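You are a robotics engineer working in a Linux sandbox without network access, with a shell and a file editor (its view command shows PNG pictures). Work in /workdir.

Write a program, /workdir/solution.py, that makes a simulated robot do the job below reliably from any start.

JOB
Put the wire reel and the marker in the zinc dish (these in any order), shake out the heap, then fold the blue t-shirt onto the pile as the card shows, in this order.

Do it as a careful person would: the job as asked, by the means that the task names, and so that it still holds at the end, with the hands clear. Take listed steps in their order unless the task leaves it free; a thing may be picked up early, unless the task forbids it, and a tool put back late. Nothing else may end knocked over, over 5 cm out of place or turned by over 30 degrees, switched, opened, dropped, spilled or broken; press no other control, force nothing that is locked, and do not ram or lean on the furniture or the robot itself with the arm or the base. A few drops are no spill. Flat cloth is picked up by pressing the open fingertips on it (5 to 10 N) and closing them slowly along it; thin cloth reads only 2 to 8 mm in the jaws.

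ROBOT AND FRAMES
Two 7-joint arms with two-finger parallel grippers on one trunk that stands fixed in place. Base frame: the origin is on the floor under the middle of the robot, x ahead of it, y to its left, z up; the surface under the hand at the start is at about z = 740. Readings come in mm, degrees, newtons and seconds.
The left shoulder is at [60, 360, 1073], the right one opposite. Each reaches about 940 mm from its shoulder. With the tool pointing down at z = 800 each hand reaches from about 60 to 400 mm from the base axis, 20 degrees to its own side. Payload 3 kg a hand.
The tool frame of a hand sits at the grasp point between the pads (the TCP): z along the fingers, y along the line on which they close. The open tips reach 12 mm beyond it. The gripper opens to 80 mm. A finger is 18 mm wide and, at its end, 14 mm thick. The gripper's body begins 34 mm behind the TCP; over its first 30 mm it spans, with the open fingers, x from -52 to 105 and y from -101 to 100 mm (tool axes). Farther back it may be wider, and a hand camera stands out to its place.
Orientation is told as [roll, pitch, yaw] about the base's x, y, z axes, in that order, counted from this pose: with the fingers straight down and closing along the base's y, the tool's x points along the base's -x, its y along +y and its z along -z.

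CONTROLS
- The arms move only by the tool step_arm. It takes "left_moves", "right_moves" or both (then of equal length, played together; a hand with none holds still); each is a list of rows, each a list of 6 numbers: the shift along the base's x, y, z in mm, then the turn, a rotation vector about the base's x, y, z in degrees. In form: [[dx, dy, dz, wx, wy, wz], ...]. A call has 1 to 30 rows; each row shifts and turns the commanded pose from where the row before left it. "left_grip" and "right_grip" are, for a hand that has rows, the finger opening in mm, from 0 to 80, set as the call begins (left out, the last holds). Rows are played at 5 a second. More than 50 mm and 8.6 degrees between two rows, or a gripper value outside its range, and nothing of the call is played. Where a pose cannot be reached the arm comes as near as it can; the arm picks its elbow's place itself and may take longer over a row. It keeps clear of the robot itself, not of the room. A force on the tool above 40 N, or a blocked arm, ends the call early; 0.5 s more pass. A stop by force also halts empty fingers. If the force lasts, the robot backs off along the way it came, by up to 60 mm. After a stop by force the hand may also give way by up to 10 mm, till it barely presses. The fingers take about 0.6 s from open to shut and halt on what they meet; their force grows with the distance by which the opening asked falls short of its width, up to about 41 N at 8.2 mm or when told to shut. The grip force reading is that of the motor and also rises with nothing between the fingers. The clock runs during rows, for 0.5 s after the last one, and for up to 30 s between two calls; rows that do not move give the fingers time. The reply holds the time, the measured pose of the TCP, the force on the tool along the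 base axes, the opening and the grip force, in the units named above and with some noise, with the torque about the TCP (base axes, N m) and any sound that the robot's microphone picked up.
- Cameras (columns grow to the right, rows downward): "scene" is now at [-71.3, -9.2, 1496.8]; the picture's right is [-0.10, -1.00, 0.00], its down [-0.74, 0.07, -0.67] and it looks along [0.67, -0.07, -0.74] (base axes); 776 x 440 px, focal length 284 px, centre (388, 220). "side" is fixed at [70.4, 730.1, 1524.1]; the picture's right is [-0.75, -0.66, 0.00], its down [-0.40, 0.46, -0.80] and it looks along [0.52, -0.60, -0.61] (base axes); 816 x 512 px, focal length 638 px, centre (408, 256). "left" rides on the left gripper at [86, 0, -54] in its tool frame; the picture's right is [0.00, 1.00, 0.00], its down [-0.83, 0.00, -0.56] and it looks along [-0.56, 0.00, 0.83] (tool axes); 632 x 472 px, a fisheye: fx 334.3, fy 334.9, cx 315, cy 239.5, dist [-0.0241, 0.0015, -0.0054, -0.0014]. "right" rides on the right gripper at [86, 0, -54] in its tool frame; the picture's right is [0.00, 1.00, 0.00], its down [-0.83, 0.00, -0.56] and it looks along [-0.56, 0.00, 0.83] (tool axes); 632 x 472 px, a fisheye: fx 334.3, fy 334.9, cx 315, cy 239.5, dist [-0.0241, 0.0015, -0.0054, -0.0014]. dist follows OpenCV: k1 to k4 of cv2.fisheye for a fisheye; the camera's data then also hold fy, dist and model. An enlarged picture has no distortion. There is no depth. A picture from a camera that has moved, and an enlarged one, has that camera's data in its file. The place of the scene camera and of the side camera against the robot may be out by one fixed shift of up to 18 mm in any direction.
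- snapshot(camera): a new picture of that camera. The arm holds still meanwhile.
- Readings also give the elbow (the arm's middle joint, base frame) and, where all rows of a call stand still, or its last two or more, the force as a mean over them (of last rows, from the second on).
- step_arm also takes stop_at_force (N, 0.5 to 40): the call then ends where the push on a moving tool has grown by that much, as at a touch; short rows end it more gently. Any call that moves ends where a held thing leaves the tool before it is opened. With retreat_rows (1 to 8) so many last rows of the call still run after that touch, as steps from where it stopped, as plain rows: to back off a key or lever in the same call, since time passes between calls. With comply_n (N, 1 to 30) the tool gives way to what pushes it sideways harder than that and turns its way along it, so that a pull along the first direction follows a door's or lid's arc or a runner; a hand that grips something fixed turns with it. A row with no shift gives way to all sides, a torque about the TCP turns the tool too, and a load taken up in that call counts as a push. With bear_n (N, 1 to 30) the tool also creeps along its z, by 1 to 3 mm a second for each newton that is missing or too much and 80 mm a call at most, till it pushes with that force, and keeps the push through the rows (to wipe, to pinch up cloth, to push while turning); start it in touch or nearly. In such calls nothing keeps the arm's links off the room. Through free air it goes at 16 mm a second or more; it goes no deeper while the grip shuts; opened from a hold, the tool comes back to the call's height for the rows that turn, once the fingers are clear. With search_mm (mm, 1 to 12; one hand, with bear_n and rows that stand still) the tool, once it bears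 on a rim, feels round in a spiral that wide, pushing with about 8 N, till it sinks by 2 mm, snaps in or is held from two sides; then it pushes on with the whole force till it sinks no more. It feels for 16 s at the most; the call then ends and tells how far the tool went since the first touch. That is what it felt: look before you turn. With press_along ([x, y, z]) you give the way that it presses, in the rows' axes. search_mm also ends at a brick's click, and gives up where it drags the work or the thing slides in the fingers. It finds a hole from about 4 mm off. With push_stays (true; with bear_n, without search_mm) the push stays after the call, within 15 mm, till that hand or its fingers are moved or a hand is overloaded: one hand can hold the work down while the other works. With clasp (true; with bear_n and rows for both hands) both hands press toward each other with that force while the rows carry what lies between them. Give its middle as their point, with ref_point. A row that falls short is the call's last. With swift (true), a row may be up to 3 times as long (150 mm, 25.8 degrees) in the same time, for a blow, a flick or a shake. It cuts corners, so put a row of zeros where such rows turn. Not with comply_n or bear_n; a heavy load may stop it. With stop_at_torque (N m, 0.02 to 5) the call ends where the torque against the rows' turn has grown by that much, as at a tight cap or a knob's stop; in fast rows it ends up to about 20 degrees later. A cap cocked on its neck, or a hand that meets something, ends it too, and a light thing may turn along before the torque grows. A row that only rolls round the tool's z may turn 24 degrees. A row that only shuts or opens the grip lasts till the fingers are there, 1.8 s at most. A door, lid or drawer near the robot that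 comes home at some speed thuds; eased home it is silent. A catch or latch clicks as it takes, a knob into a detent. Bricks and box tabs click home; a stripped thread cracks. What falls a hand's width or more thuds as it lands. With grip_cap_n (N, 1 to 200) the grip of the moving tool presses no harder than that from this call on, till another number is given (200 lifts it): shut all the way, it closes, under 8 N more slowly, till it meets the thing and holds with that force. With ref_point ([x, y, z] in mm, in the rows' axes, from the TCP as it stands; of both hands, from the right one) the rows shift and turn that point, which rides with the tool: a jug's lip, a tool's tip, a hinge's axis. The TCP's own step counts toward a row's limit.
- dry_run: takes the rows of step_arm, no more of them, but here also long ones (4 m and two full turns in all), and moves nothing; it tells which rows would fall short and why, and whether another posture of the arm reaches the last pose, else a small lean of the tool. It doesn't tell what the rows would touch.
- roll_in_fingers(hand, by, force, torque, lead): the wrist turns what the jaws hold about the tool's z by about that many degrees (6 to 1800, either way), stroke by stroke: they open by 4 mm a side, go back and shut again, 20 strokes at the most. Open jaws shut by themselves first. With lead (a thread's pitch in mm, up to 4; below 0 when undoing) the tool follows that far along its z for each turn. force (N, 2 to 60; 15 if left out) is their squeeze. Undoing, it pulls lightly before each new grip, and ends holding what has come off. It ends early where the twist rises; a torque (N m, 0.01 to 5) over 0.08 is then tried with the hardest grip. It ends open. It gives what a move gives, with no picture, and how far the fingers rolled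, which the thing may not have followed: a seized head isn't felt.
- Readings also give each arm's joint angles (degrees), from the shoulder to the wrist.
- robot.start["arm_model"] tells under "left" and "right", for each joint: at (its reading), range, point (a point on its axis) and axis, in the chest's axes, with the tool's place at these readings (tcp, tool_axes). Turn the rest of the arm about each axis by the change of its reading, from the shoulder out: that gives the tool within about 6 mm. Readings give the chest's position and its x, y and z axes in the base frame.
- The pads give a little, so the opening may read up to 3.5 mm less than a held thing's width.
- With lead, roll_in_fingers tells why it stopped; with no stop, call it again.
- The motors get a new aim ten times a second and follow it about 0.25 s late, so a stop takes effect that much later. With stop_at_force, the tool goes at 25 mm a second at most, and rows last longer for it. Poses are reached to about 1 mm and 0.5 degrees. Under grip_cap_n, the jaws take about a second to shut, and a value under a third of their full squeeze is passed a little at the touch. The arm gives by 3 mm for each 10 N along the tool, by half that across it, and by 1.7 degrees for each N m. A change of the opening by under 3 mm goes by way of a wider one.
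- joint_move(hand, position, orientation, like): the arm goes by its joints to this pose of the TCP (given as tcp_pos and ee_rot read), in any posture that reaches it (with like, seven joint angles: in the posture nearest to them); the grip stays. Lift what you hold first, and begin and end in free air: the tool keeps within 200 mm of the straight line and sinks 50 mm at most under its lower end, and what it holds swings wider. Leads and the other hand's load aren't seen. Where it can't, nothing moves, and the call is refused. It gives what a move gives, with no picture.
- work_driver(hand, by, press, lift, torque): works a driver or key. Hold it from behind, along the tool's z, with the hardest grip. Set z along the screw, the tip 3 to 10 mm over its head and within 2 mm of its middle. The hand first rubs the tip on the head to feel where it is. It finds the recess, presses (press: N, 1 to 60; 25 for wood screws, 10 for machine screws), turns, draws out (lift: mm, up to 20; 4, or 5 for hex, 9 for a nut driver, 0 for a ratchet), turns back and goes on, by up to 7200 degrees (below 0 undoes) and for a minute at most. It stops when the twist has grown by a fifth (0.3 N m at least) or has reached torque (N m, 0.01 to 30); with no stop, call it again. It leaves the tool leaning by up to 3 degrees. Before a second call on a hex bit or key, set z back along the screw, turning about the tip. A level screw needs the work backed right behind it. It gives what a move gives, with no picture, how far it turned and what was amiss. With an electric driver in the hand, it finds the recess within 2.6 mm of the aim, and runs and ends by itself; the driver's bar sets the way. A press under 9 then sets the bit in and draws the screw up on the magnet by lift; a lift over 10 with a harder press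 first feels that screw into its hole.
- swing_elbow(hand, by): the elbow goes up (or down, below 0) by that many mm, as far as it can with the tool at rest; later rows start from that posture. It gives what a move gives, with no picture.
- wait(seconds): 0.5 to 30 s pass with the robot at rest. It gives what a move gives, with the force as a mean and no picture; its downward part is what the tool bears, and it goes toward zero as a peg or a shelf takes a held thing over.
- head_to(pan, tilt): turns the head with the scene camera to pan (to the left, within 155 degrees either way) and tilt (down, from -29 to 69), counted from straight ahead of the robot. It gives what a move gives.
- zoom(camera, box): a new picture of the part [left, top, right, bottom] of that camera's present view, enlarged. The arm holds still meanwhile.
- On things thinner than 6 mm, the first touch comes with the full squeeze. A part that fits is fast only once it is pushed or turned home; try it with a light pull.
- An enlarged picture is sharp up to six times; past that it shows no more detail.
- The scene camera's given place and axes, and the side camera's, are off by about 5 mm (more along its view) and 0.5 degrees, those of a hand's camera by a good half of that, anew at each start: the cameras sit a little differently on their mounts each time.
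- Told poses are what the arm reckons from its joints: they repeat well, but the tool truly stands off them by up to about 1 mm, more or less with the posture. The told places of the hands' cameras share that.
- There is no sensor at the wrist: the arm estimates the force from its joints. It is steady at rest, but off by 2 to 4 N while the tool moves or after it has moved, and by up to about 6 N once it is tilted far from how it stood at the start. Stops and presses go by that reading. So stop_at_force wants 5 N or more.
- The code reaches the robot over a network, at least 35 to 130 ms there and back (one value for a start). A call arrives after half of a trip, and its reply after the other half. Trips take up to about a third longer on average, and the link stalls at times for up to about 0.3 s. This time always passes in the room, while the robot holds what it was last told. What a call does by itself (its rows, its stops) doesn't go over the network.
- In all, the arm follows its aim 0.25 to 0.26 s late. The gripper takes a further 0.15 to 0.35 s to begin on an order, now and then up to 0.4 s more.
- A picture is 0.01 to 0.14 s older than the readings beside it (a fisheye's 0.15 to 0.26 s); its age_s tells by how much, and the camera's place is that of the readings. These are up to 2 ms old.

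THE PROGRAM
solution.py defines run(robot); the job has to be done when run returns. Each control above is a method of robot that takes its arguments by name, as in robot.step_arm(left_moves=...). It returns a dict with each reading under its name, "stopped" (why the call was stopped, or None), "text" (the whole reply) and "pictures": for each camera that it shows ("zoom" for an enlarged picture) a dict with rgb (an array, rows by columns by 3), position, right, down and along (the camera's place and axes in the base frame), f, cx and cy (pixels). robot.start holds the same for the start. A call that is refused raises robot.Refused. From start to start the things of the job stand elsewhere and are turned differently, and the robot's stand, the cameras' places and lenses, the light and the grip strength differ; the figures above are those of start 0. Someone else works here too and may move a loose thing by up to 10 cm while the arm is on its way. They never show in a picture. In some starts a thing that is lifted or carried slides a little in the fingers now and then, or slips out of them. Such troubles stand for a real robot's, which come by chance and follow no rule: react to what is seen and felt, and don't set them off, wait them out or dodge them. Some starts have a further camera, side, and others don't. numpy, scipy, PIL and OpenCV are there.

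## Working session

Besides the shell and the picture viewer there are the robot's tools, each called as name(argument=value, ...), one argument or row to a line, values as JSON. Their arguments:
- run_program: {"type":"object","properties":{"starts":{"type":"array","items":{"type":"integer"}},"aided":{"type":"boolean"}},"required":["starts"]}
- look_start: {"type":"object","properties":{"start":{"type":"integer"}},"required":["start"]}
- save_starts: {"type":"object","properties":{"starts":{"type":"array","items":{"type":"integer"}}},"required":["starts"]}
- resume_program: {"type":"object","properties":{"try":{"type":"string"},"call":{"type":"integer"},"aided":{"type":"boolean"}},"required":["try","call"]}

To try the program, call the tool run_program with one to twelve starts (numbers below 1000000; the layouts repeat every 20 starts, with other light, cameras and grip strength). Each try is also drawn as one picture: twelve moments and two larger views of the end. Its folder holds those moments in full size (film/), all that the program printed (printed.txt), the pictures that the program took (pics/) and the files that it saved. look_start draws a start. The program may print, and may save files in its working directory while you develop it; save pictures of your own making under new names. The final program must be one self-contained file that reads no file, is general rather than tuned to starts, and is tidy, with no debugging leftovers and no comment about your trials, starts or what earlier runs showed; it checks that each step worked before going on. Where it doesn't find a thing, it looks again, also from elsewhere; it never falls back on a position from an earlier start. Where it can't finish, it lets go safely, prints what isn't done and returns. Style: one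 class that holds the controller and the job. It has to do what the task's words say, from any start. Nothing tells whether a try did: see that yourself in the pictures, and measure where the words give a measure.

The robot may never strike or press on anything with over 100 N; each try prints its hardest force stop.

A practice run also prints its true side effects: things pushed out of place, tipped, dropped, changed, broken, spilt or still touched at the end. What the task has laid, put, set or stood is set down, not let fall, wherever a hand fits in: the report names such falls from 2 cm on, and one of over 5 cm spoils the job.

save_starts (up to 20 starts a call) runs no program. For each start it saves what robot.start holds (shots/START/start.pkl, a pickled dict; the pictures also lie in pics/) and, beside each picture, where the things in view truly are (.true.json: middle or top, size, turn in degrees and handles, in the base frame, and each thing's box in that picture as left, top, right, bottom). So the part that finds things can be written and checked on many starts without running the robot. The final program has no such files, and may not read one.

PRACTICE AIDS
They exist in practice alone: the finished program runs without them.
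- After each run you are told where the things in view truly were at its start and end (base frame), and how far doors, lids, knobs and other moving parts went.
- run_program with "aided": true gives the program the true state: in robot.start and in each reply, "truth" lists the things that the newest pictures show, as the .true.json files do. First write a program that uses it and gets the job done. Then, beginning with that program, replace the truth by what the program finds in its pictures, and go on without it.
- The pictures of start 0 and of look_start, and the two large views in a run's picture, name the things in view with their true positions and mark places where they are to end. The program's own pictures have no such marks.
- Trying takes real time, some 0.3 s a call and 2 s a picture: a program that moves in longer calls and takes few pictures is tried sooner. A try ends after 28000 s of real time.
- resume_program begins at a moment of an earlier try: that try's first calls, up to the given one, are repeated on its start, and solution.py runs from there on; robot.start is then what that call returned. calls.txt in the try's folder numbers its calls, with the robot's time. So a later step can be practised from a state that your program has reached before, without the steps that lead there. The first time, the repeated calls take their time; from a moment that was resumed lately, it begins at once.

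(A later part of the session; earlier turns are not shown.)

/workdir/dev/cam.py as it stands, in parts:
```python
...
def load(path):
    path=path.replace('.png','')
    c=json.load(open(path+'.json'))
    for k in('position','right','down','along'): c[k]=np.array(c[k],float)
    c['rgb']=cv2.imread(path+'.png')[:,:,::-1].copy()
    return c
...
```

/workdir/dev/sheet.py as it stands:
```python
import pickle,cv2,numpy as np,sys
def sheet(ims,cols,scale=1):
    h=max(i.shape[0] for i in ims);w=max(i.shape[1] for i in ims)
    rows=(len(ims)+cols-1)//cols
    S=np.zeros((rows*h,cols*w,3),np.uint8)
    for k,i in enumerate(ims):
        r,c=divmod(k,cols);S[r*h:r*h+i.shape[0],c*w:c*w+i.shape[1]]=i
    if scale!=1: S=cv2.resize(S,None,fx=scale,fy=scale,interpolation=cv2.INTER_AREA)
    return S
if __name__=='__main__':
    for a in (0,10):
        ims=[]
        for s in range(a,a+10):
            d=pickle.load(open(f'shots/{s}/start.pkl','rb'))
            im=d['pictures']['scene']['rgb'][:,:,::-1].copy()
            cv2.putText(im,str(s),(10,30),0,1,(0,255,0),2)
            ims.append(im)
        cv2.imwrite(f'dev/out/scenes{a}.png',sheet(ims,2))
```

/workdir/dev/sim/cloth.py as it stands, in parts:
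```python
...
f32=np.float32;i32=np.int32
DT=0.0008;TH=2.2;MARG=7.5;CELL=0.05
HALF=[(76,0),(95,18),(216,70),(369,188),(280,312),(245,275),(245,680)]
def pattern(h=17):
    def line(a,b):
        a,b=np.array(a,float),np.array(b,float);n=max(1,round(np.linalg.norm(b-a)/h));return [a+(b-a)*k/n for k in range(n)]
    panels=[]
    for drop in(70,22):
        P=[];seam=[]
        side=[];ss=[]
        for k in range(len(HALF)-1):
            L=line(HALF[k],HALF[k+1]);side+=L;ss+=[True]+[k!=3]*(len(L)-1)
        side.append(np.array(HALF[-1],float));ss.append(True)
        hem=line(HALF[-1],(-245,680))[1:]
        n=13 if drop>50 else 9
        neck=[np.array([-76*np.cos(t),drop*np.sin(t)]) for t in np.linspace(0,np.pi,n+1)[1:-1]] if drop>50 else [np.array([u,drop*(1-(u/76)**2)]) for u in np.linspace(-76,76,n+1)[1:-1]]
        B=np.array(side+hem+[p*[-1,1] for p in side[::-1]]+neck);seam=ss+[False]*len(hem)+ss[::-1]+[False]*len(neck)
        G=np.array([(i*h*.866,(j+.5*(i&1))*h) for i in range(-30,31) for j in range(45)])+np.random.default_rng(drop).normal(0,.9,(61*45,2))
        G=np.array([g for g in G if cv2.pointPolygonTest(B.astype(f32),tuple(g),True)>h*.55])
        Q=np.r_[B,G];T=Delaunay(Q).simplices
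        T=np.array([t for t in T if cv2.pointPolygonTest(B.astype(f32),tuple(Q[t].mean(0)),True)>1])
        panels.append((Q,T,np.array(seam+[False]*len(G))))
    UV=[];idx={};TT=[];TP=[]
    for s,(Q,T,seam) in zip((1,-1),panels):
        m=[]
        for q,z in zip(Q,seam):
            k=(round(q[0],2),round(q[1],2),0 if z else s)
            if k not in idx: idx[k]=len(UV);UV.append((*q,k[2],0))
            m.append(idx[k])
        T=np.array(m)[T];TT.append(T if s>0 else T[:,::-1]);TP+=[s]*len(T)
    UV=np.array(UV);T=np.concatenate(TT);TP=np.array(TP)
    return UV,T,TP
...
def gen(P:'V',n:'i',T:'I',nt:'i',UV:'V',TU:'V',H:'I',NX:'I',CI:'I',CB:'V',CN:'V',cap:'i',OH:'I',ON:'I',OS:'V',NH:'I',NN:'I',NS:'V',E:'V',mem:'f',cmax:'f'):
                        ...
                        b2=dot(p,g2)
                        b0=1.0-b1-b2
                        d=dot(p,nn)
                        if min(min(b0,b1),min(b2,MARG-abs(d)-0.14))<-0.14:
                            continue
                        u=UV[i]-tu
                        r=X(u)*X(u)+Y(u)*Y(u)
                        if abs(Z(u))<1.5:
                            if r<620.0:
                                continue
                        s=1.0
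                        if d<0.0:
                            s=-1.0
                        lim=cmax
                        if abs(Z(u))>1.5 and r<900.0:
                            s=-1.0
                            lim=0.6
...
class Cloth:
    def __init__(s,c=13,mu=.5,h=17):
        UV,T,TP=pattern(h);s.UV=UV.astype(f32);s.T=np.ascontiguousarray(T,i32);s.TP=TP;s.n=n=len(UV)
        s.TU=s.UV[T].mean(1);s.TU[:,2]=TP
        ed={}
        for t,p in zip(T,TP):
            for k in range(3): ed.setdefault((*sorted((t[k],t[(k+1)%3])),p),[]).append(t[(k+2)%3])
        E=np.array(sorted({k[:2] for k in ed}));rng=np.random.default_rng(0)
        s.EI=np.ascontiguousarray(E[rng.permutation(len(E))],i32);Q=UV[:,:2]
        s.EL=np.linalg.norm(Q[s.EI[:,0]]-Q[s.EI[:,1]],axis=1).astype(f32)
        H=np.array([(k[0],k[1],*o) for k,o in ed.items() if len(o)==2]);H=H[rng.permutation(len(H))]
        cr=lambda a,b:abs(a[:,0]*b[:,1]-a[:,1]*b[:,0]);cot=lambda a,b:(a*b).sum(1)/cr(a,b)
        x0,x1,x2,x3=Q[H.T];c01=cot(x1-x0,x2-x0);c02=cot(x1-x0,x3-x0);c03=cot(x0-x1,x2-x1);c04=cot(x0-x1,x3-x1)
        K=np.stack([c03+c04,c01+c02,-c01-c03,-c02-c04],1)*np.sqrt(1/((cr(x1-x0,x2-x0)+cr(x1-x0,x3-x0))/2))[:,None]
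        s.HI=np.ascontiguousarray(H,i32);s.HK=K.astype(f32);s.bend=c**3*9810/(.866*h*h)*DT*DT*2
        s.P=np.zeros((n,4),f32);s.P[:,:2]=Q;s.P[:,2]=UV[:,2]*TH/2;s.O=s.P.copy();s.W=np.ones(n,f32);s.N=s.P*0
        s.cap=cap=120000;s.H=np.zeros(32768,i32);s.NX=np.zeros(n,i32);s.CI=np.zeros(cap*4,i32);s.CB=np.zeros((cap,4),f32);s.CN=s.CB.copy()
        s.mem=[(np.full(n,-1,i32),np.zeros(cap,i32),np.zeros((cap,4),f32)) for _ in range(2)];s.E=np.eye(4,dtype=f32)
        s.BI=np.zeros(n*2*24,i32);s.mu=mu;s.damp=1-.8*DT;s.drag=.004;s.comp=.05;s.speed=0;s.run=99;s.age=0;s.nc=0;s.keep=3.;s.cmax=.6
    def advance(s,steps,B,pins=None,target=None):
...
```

View /workdir/dev/out/a.png

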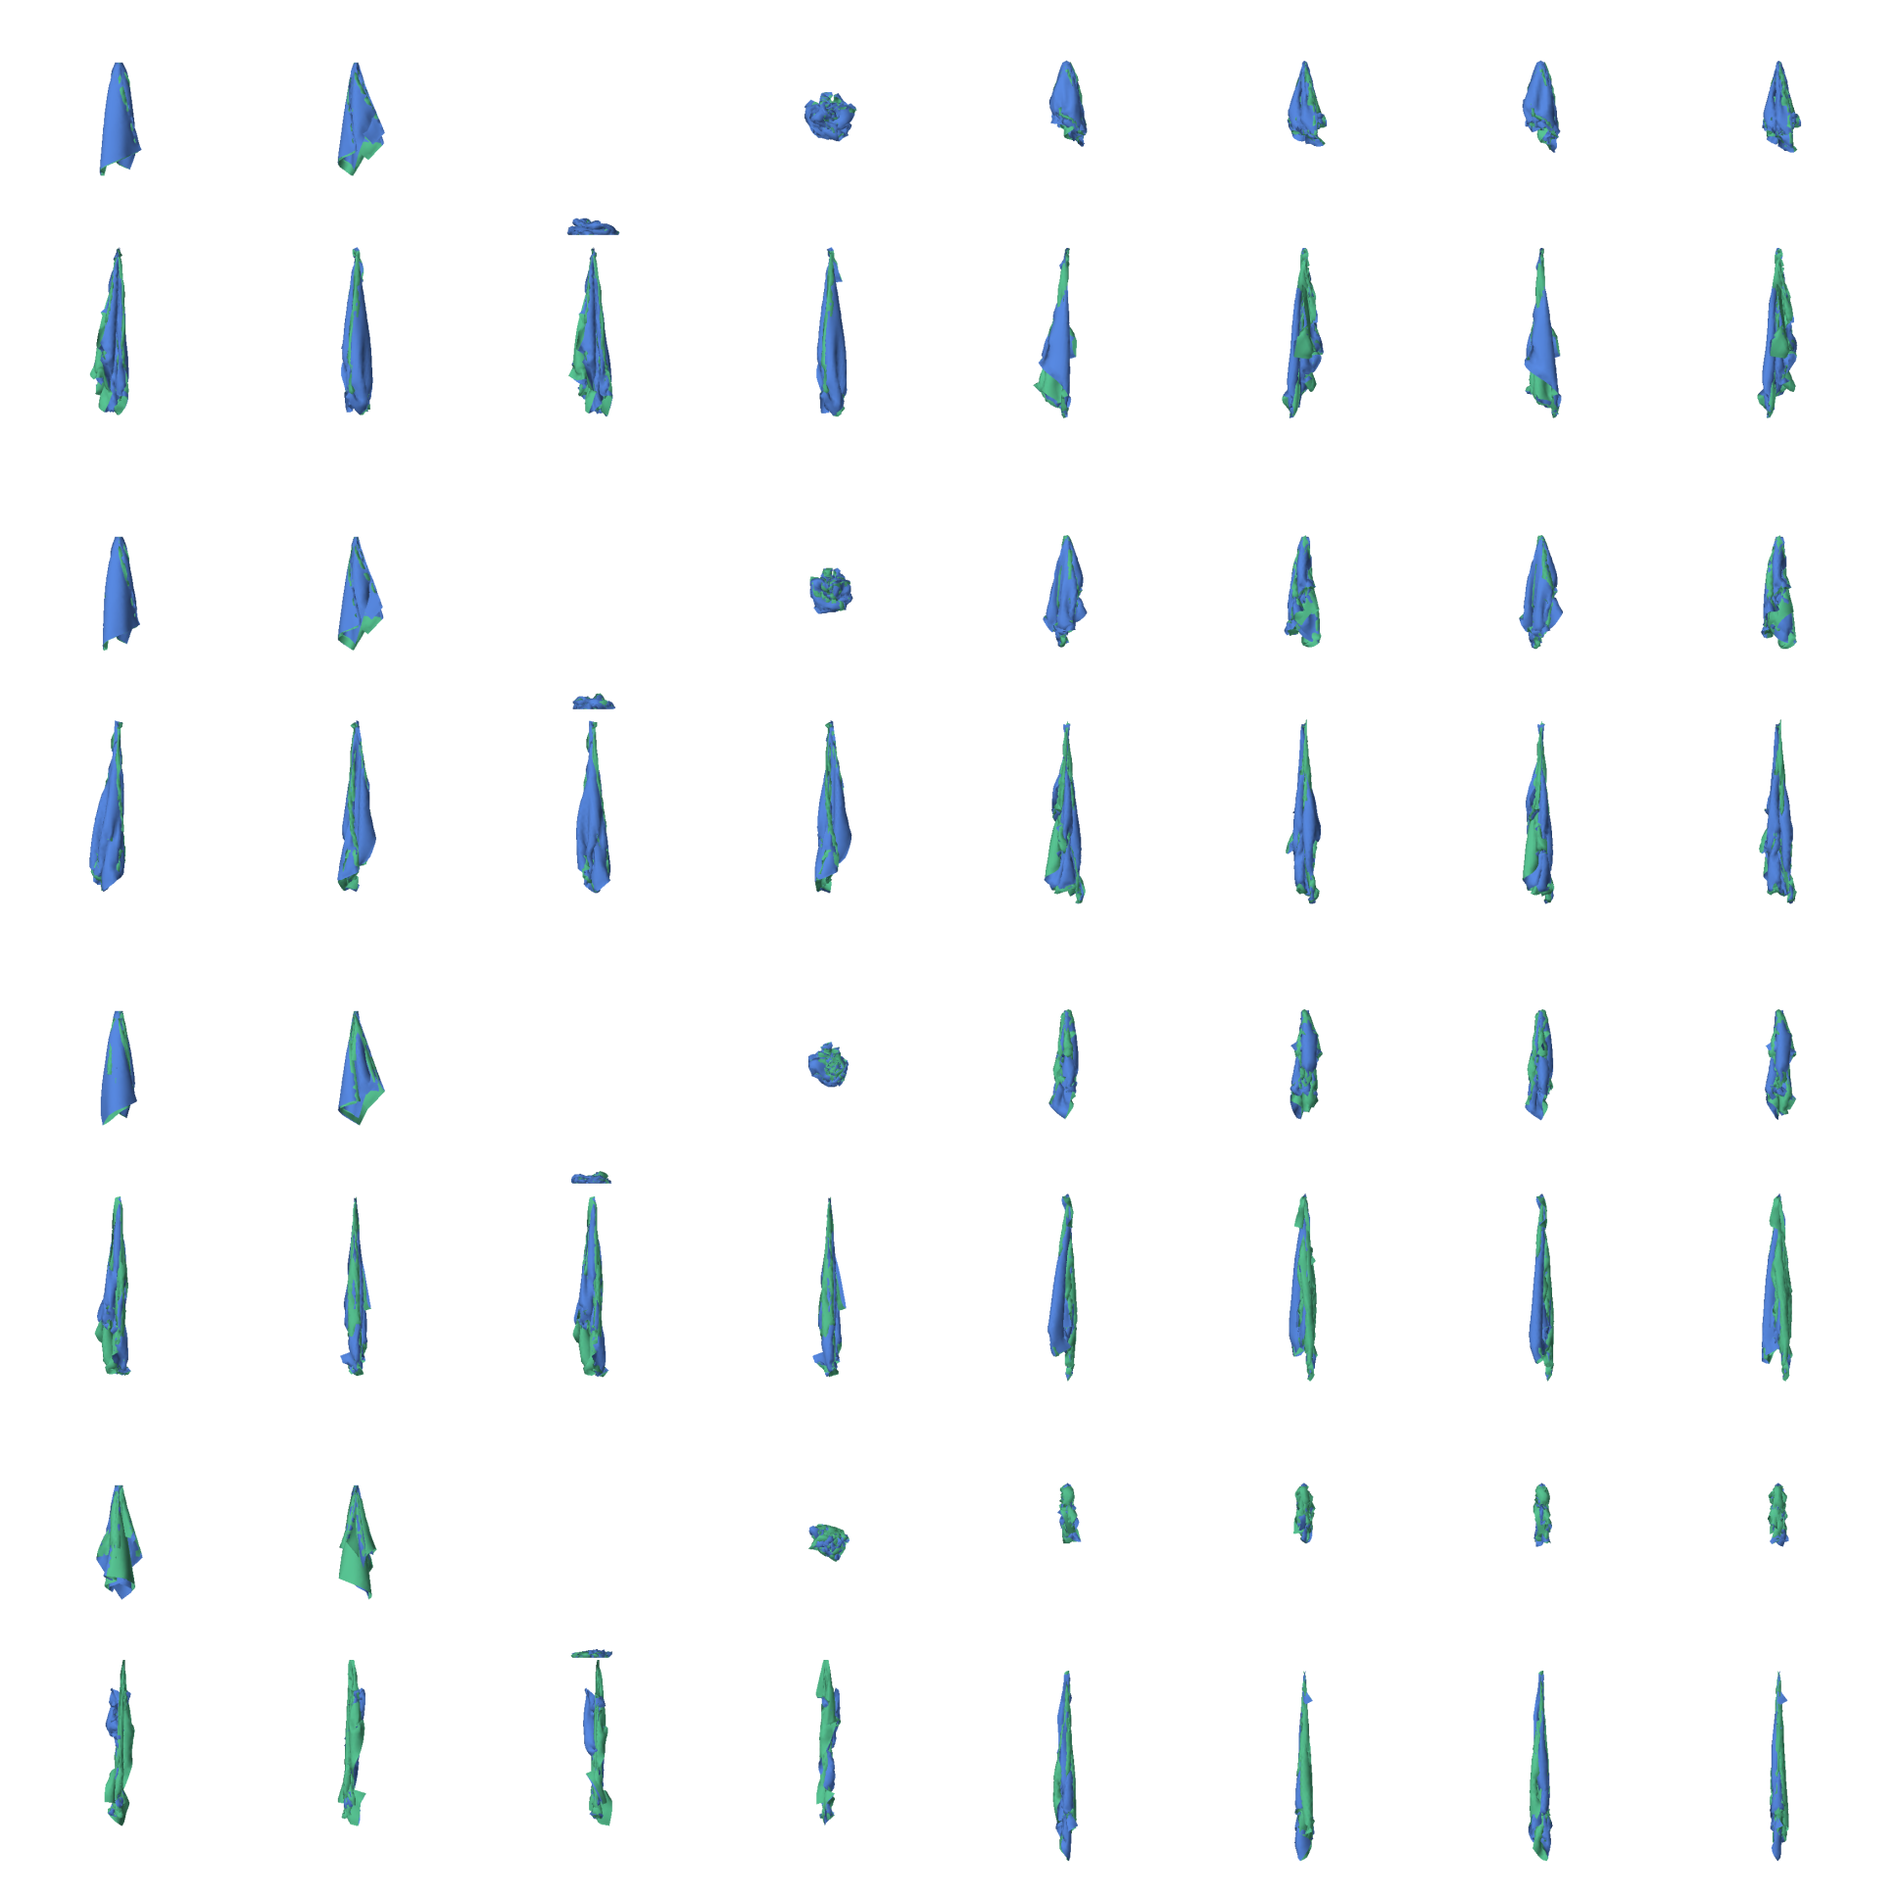

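```bash
cd /workdir/dev/sim && python3 - <<'E'
s=open('cloth.py').read()
s=s.replace("for drop in(70,22):","for drop in(22,):").replace("0 if z else s)","s)").replace("TH=2.2;MARG=7.5","TH=4.0;MARG=9.0").replace("h=17","h=15").replace("if r<620.0:","if r<700.0:").replace("s.keep=3.","s.keep=4.")
open('cloth.py','w').write(s)
E
python3 t1.py 0 0.02 0.3 1 > /tmp/o1 & python3 t1.py 0 0.006 0.2 2; wait; cat /tmp/o1;  python3 t1.py 0 0.06 0.3 3 > /tmp/o1 & python3 t1.py 4 0.6 0.4 4; wait; cat /tmp/o1; python3 -c "
import cv2,numpy as np;cv2.imwrite('../out/a.png',np.vstack([cv2.imread('../out/a%d.png'%k) for k in (4,3,1,2)])[::,:])"; python3 -c "
import cv2;a=cv2.imread('../out/a.png');cv2.imwrite('../out/a.png',cv2.resize(a,None,fx=.65,fy=.65,interpolation=cv2.INTER_AREA))"
```

```text
1848 3524
3 0.89 4487 68.75 982.98596
2 1.61 32834 66.25 741.0
3 2.06 3814 145.0 945.92944
2 0.27 3836 21.25 944.93524
[245. 680.   1.   0.]
2 1.09 1637 311.25 857.9126
2 0.3 1875 86.25 857.4247
[-369.  188.    1.    0.]
2 1.0 1913 281.25 857.2205
2 0.31 2211 87.5 853.15564
1848 3524
3 0.81 2886 170.0 982.09863
2 1.04 16642 105.0 741.0
3 1.37 3293 145.0 1048.2327
2 0.24 3276 50.0 1047.8849
[369. 188.   1.   0.]
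2 1.01 1700 463.75 853.65564
2 0.29 1639 95.0 853.98584
[-245.  680.    1.    0.]
2 0.85 692 372.49999999999994 865.6985
2 0.25 878 70.0 861.65454
1848 3524
3 0.79 2927 172.5 982.16376
2 0.88 10306 482.5 741.0
3 1.49 4535 133.75 1087.5391
2 0.59 5027 171.25 1087.2576
[-310.15384  142.61539    1.         0.     ]
2 1.72 8512 315.0 1168.6129
2 1.09 11637 401.25 1141.9612
[215.30302 680.        1.        0.     ]
2 5.5 37997 233.75 1163.1371
2 9.86 80365 266.25 1176.0155
1848 3524
3 0.77 2496 102.5 982.3359
2 0.83 10301 157.5 741.0
3 1.15 2721 105.0 1015.0582
2 0.24 2723 53.74999999999999 1014.12384
[345.46155 169.84616   1.        0.     ]
2 0.97 1307 320.0 862.9317
2 0.27 1348 105.0 858.79626
[-245.  680.    1.    0.]
2 0.97 1577 301.25 863.12897
2 0.26 1345 108.74999999999999 857.9559
```

View /workdir/dev/out/a.png

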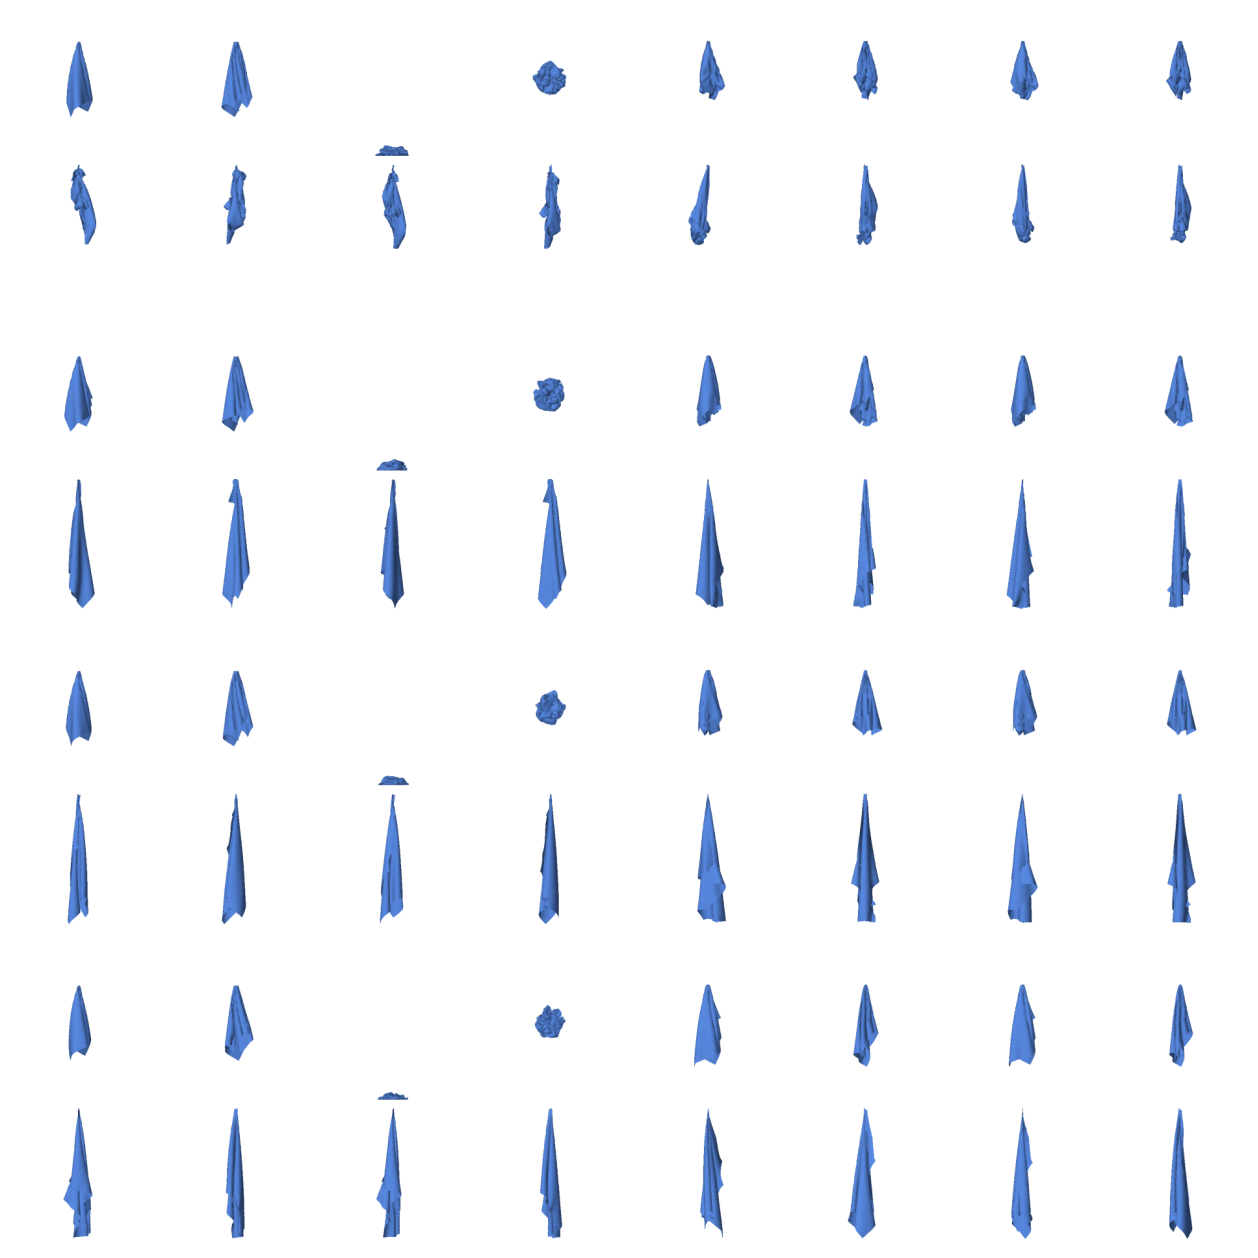

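```bash
cd /workdir; ls shots/3; python3 - <<'E'
import json,glob
for t in json.load(open('shots/3/'+[f.split('/')[-1] for f in glob.glob('shots/3/*scene.true.json')][0])) if glob.glob('shots/3/*scene.true.json') else []: print(t)
for f in ['runs/007_start5/pics/040_scene.json','runs/002_start3/pics/002_scene.json','runs/002_start3/pics/003_zoom.json','runs/002_start3/pics/006_zoom.json','runs/002_start3/pics/005_right.json','runs/007_start14/pics/039_scene.json','runs/007_start14/pics/046_scene.json']: print(open(f).read())
E
ls shots/3/pics; cat shots/3/pics/*scene.true.json | head -c 2500; grep -h "\['" runs/00*/log.txt | sed 's/[0-9.]\+/N/g' | sort | uniq -c | sort -rn | head -20 | cut -c1-400
```

```text
pics
start.pkl
{"position": [-52.2, -0.0, 1538.7], "right": [-0.0004, -1.0, 0.0], "down": [-0.4218, 0.0002, -0.9067], "along": [0.9067, -0.0004, -0.4218], "f": 296.6, "cx": 388.0, "cy": 220.0, "age_s": 0.073}
{"position": [-67.6, 2.3, 1501.8], "right": [0.0244, -0.9997, 0.0], "down": [-0.7071, -0.0172, -0.7069], "along": [0.7067, 0.0173, -0.7073], "f": 298.9, "cx": 388.0, "cy": 220.0, "age_s": 0.075}
{"position": [-67.5, 2.4, 1501.8], "right": [0.0244, -0.9997, 0.0], "down": [-0.7072, -0.0172, -0.7069], "along": [0.7066, 0.0172, -0.7074], "f": 1011.6, "cx": -126.5, "cy": 507.7, "age_s": 0.092}
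{"position": [473.2, -499.6, 1055.3], "right": [-0.0011, 1.0, 0.0003], "down": [0.8256, 0.0007, 0.5643], "along": [0.5643, 0.0009, -0.8256], "f": 527.1, "cx": 315.8, "cy": 242.1, "age_s": 0.201}
{"position": [473.3, -499.6, 1055.2], "right": [-0.0011, 1.0, 0.0003], "down": [0.8256, 0.0007, 0.5643], "along": [0.5643, 0.0008, -0.8256], "f": 334.3, "cx": 315.0, "cy": 239.5, "fy": 334.9, "dist": [-0.0241, 0.0015, -0.0054, -0.0014], "model": "fisheye", "age_s": 0.218}
{"position": [-52.4, -0.1, 1538.5], "right": [-0.0013, -1.0, 0.0], "down": [-0.4224, 0.0006, -0.9064], "along": [0.9064, -0.0012, -0.4224], "f": 322.6, "cx": 388.0, "cy": 220.0, "age_s": 0.045}
{"position": [-73.1, -0.1, 1493.7], "right": [-0.0013, -1.0, 0.0], "down": [-0.7658, 0.001, -0.6431], "along": [0.6431, -0.0009, -0.7658], "f": 322.6, "cx": 388.0, "cy": 220.0, "age_s": 0.034}
000_left.json
000_left.png
000_left.true.json
000_right.json
000_right.png
000_right.true.json
000_scene.json
000_scene.png
000_scene.true.json
000_side.json
000_side.png
000_side.true.json
{"time_s": 0.0, "things": [{"name": "wire reel", "centre": [459.0, 185.0, 754.0], "size": [48.0, 48.0, 28.0], "yaw": 94.0, "tilt": 0, "foot_top_z": [740.0, 768.0], "box": [328, 260, 345, 278]}, {"name": "odds dish", "top": [763.0, -525.0, 744.0], "size": [164.0, 134.0], "yaw": -90.0}, {"name": "marker", "centre": [465.0, -300.0, 749.0], "size": [111.0, 18.0, 18.0], "yaw": 72.0, "tilt": 0, "foot_top_z": [740.0, 758.0], "box": [478, 265, 517, 281]}, {"name": "blue t-shirt", "centre": [541.0, -36.0, 784.0], "corners": [[396.0, 29.0, 747.0], [469.0, -145.0, 750.0], [616.0, -100.0, 801.0], [611.0, 53.0, 743.0]], "top_z": 884.0, "own_corners": [[533.0, 57.0, 743.0], [559.0, -47.0, 742.0], [415.0, 44.0, 752.0], [600.0, 32.0, 741.0]], "lies_open": 0.12,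 "neck": [509.0, -146.0, 744.0], "box": [379, 210, 445, 291]}, {"name": "red towel", "centre": [677.0, 470.0, 760.0], "corners": [[583.0, 419.0, 755.0], [717.0, 396.0, 752.0], [771.0, 553.0, 755.0], [640.0, 545.0, 748.0]], "top_z": 797.0, "own_corners": [[638.0, 465.0, 741.0], [599.0, 400.0, 762.0], [626.0, 427.0, 772.0], [707.0, 593.0, 741.0]], "lies_open": 0.25, "box": [238, 196, 292, 239]}, {"name": "bent rod", "centre": [624.0, 632.0, 762.0], "size": [54.0, 117.0, 6.0], "yaw": -88.0, "tilt": 0, "foot_top_z": [759.0, 765.0], "box": [199, 212, 226, 238]}, {"name": "clamp strap", "centre": [503.0, 639.0, 756.0], "size": [64.0, 20.0, 14.0], "yaw": 2.0, "tilt": 0, "foot_top_z": [749.0, 763.0], "box": [188, 244, 204, 263]}, {"name": "wing nut", "centre": [426.0, 639.0, 759.0], "size": [39.0, 17.0, 21.0], "yaw": -50.0, "tilt": 0, "foot_top_z": [749.0, 770.0], "box": [175, 268, 190, 277]}, {"name": "bent rod", "centre": [624.0, 714.0, 762.0], "size": [54.0, 117.0, 6.0], "yaw": -92.0, "tilt": 0, "foot_top_z": [759.0, 765.0], "box": [174, 212, 204, 237]}, {"name": "clamp strap", "centre": [503.0, 714.0, 756.0], "size": [64.0, 20.0, 14.0], "yaw": -3.0, "tilt": 0, "foot_top_z": [749.0, 763.0], "box": [163, 243, 183, 262]}, {"name": "rod board", "centre": [551.0, 714.0, 749.0], "size": [240.0, 320.0, 19.0], "yaw": -90.0, "tilt": 0, "foot_top_z": [740.0, 759.0], "box": [115, 209, 237, 287]}, {"name": "wing nut", "centre": [426.0, 714.0, 759.0], "size": [39.0, 17.0, 21.0], "yaw": -70.0, "tilt": 0, "foot_top_z": [749.0, 770.0], "box": [150, 268, 165, 277]}]}      7       ['left hand out of reach, approached as far as the arm can: row N (row N: the arm is stretched; short by N mm and N degrees)', 'right hand out of reach, approached as far as the arm can: row N (row N: the arm is stretched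; short by N mm and N degrees)']
      6       ['stops so far: N, the hardest at N N']
      3       ['stops so far: N, the hardest at N N', 'stopped in row N (right hand): the force on the tool passed its limit at N N (the readings are from after the stop); the commanded pose is now the measured one']
      1       ['right hand out of reach, approached as far as the arm can: row N (row N: the arm is stretched; short by N mm and N degrees)']
      1       ['left hand out of reach, approached as far as the arm can: row N (row N: joint N, N at its end (N is at the shoulder); short by N mm and N degrees)']
```

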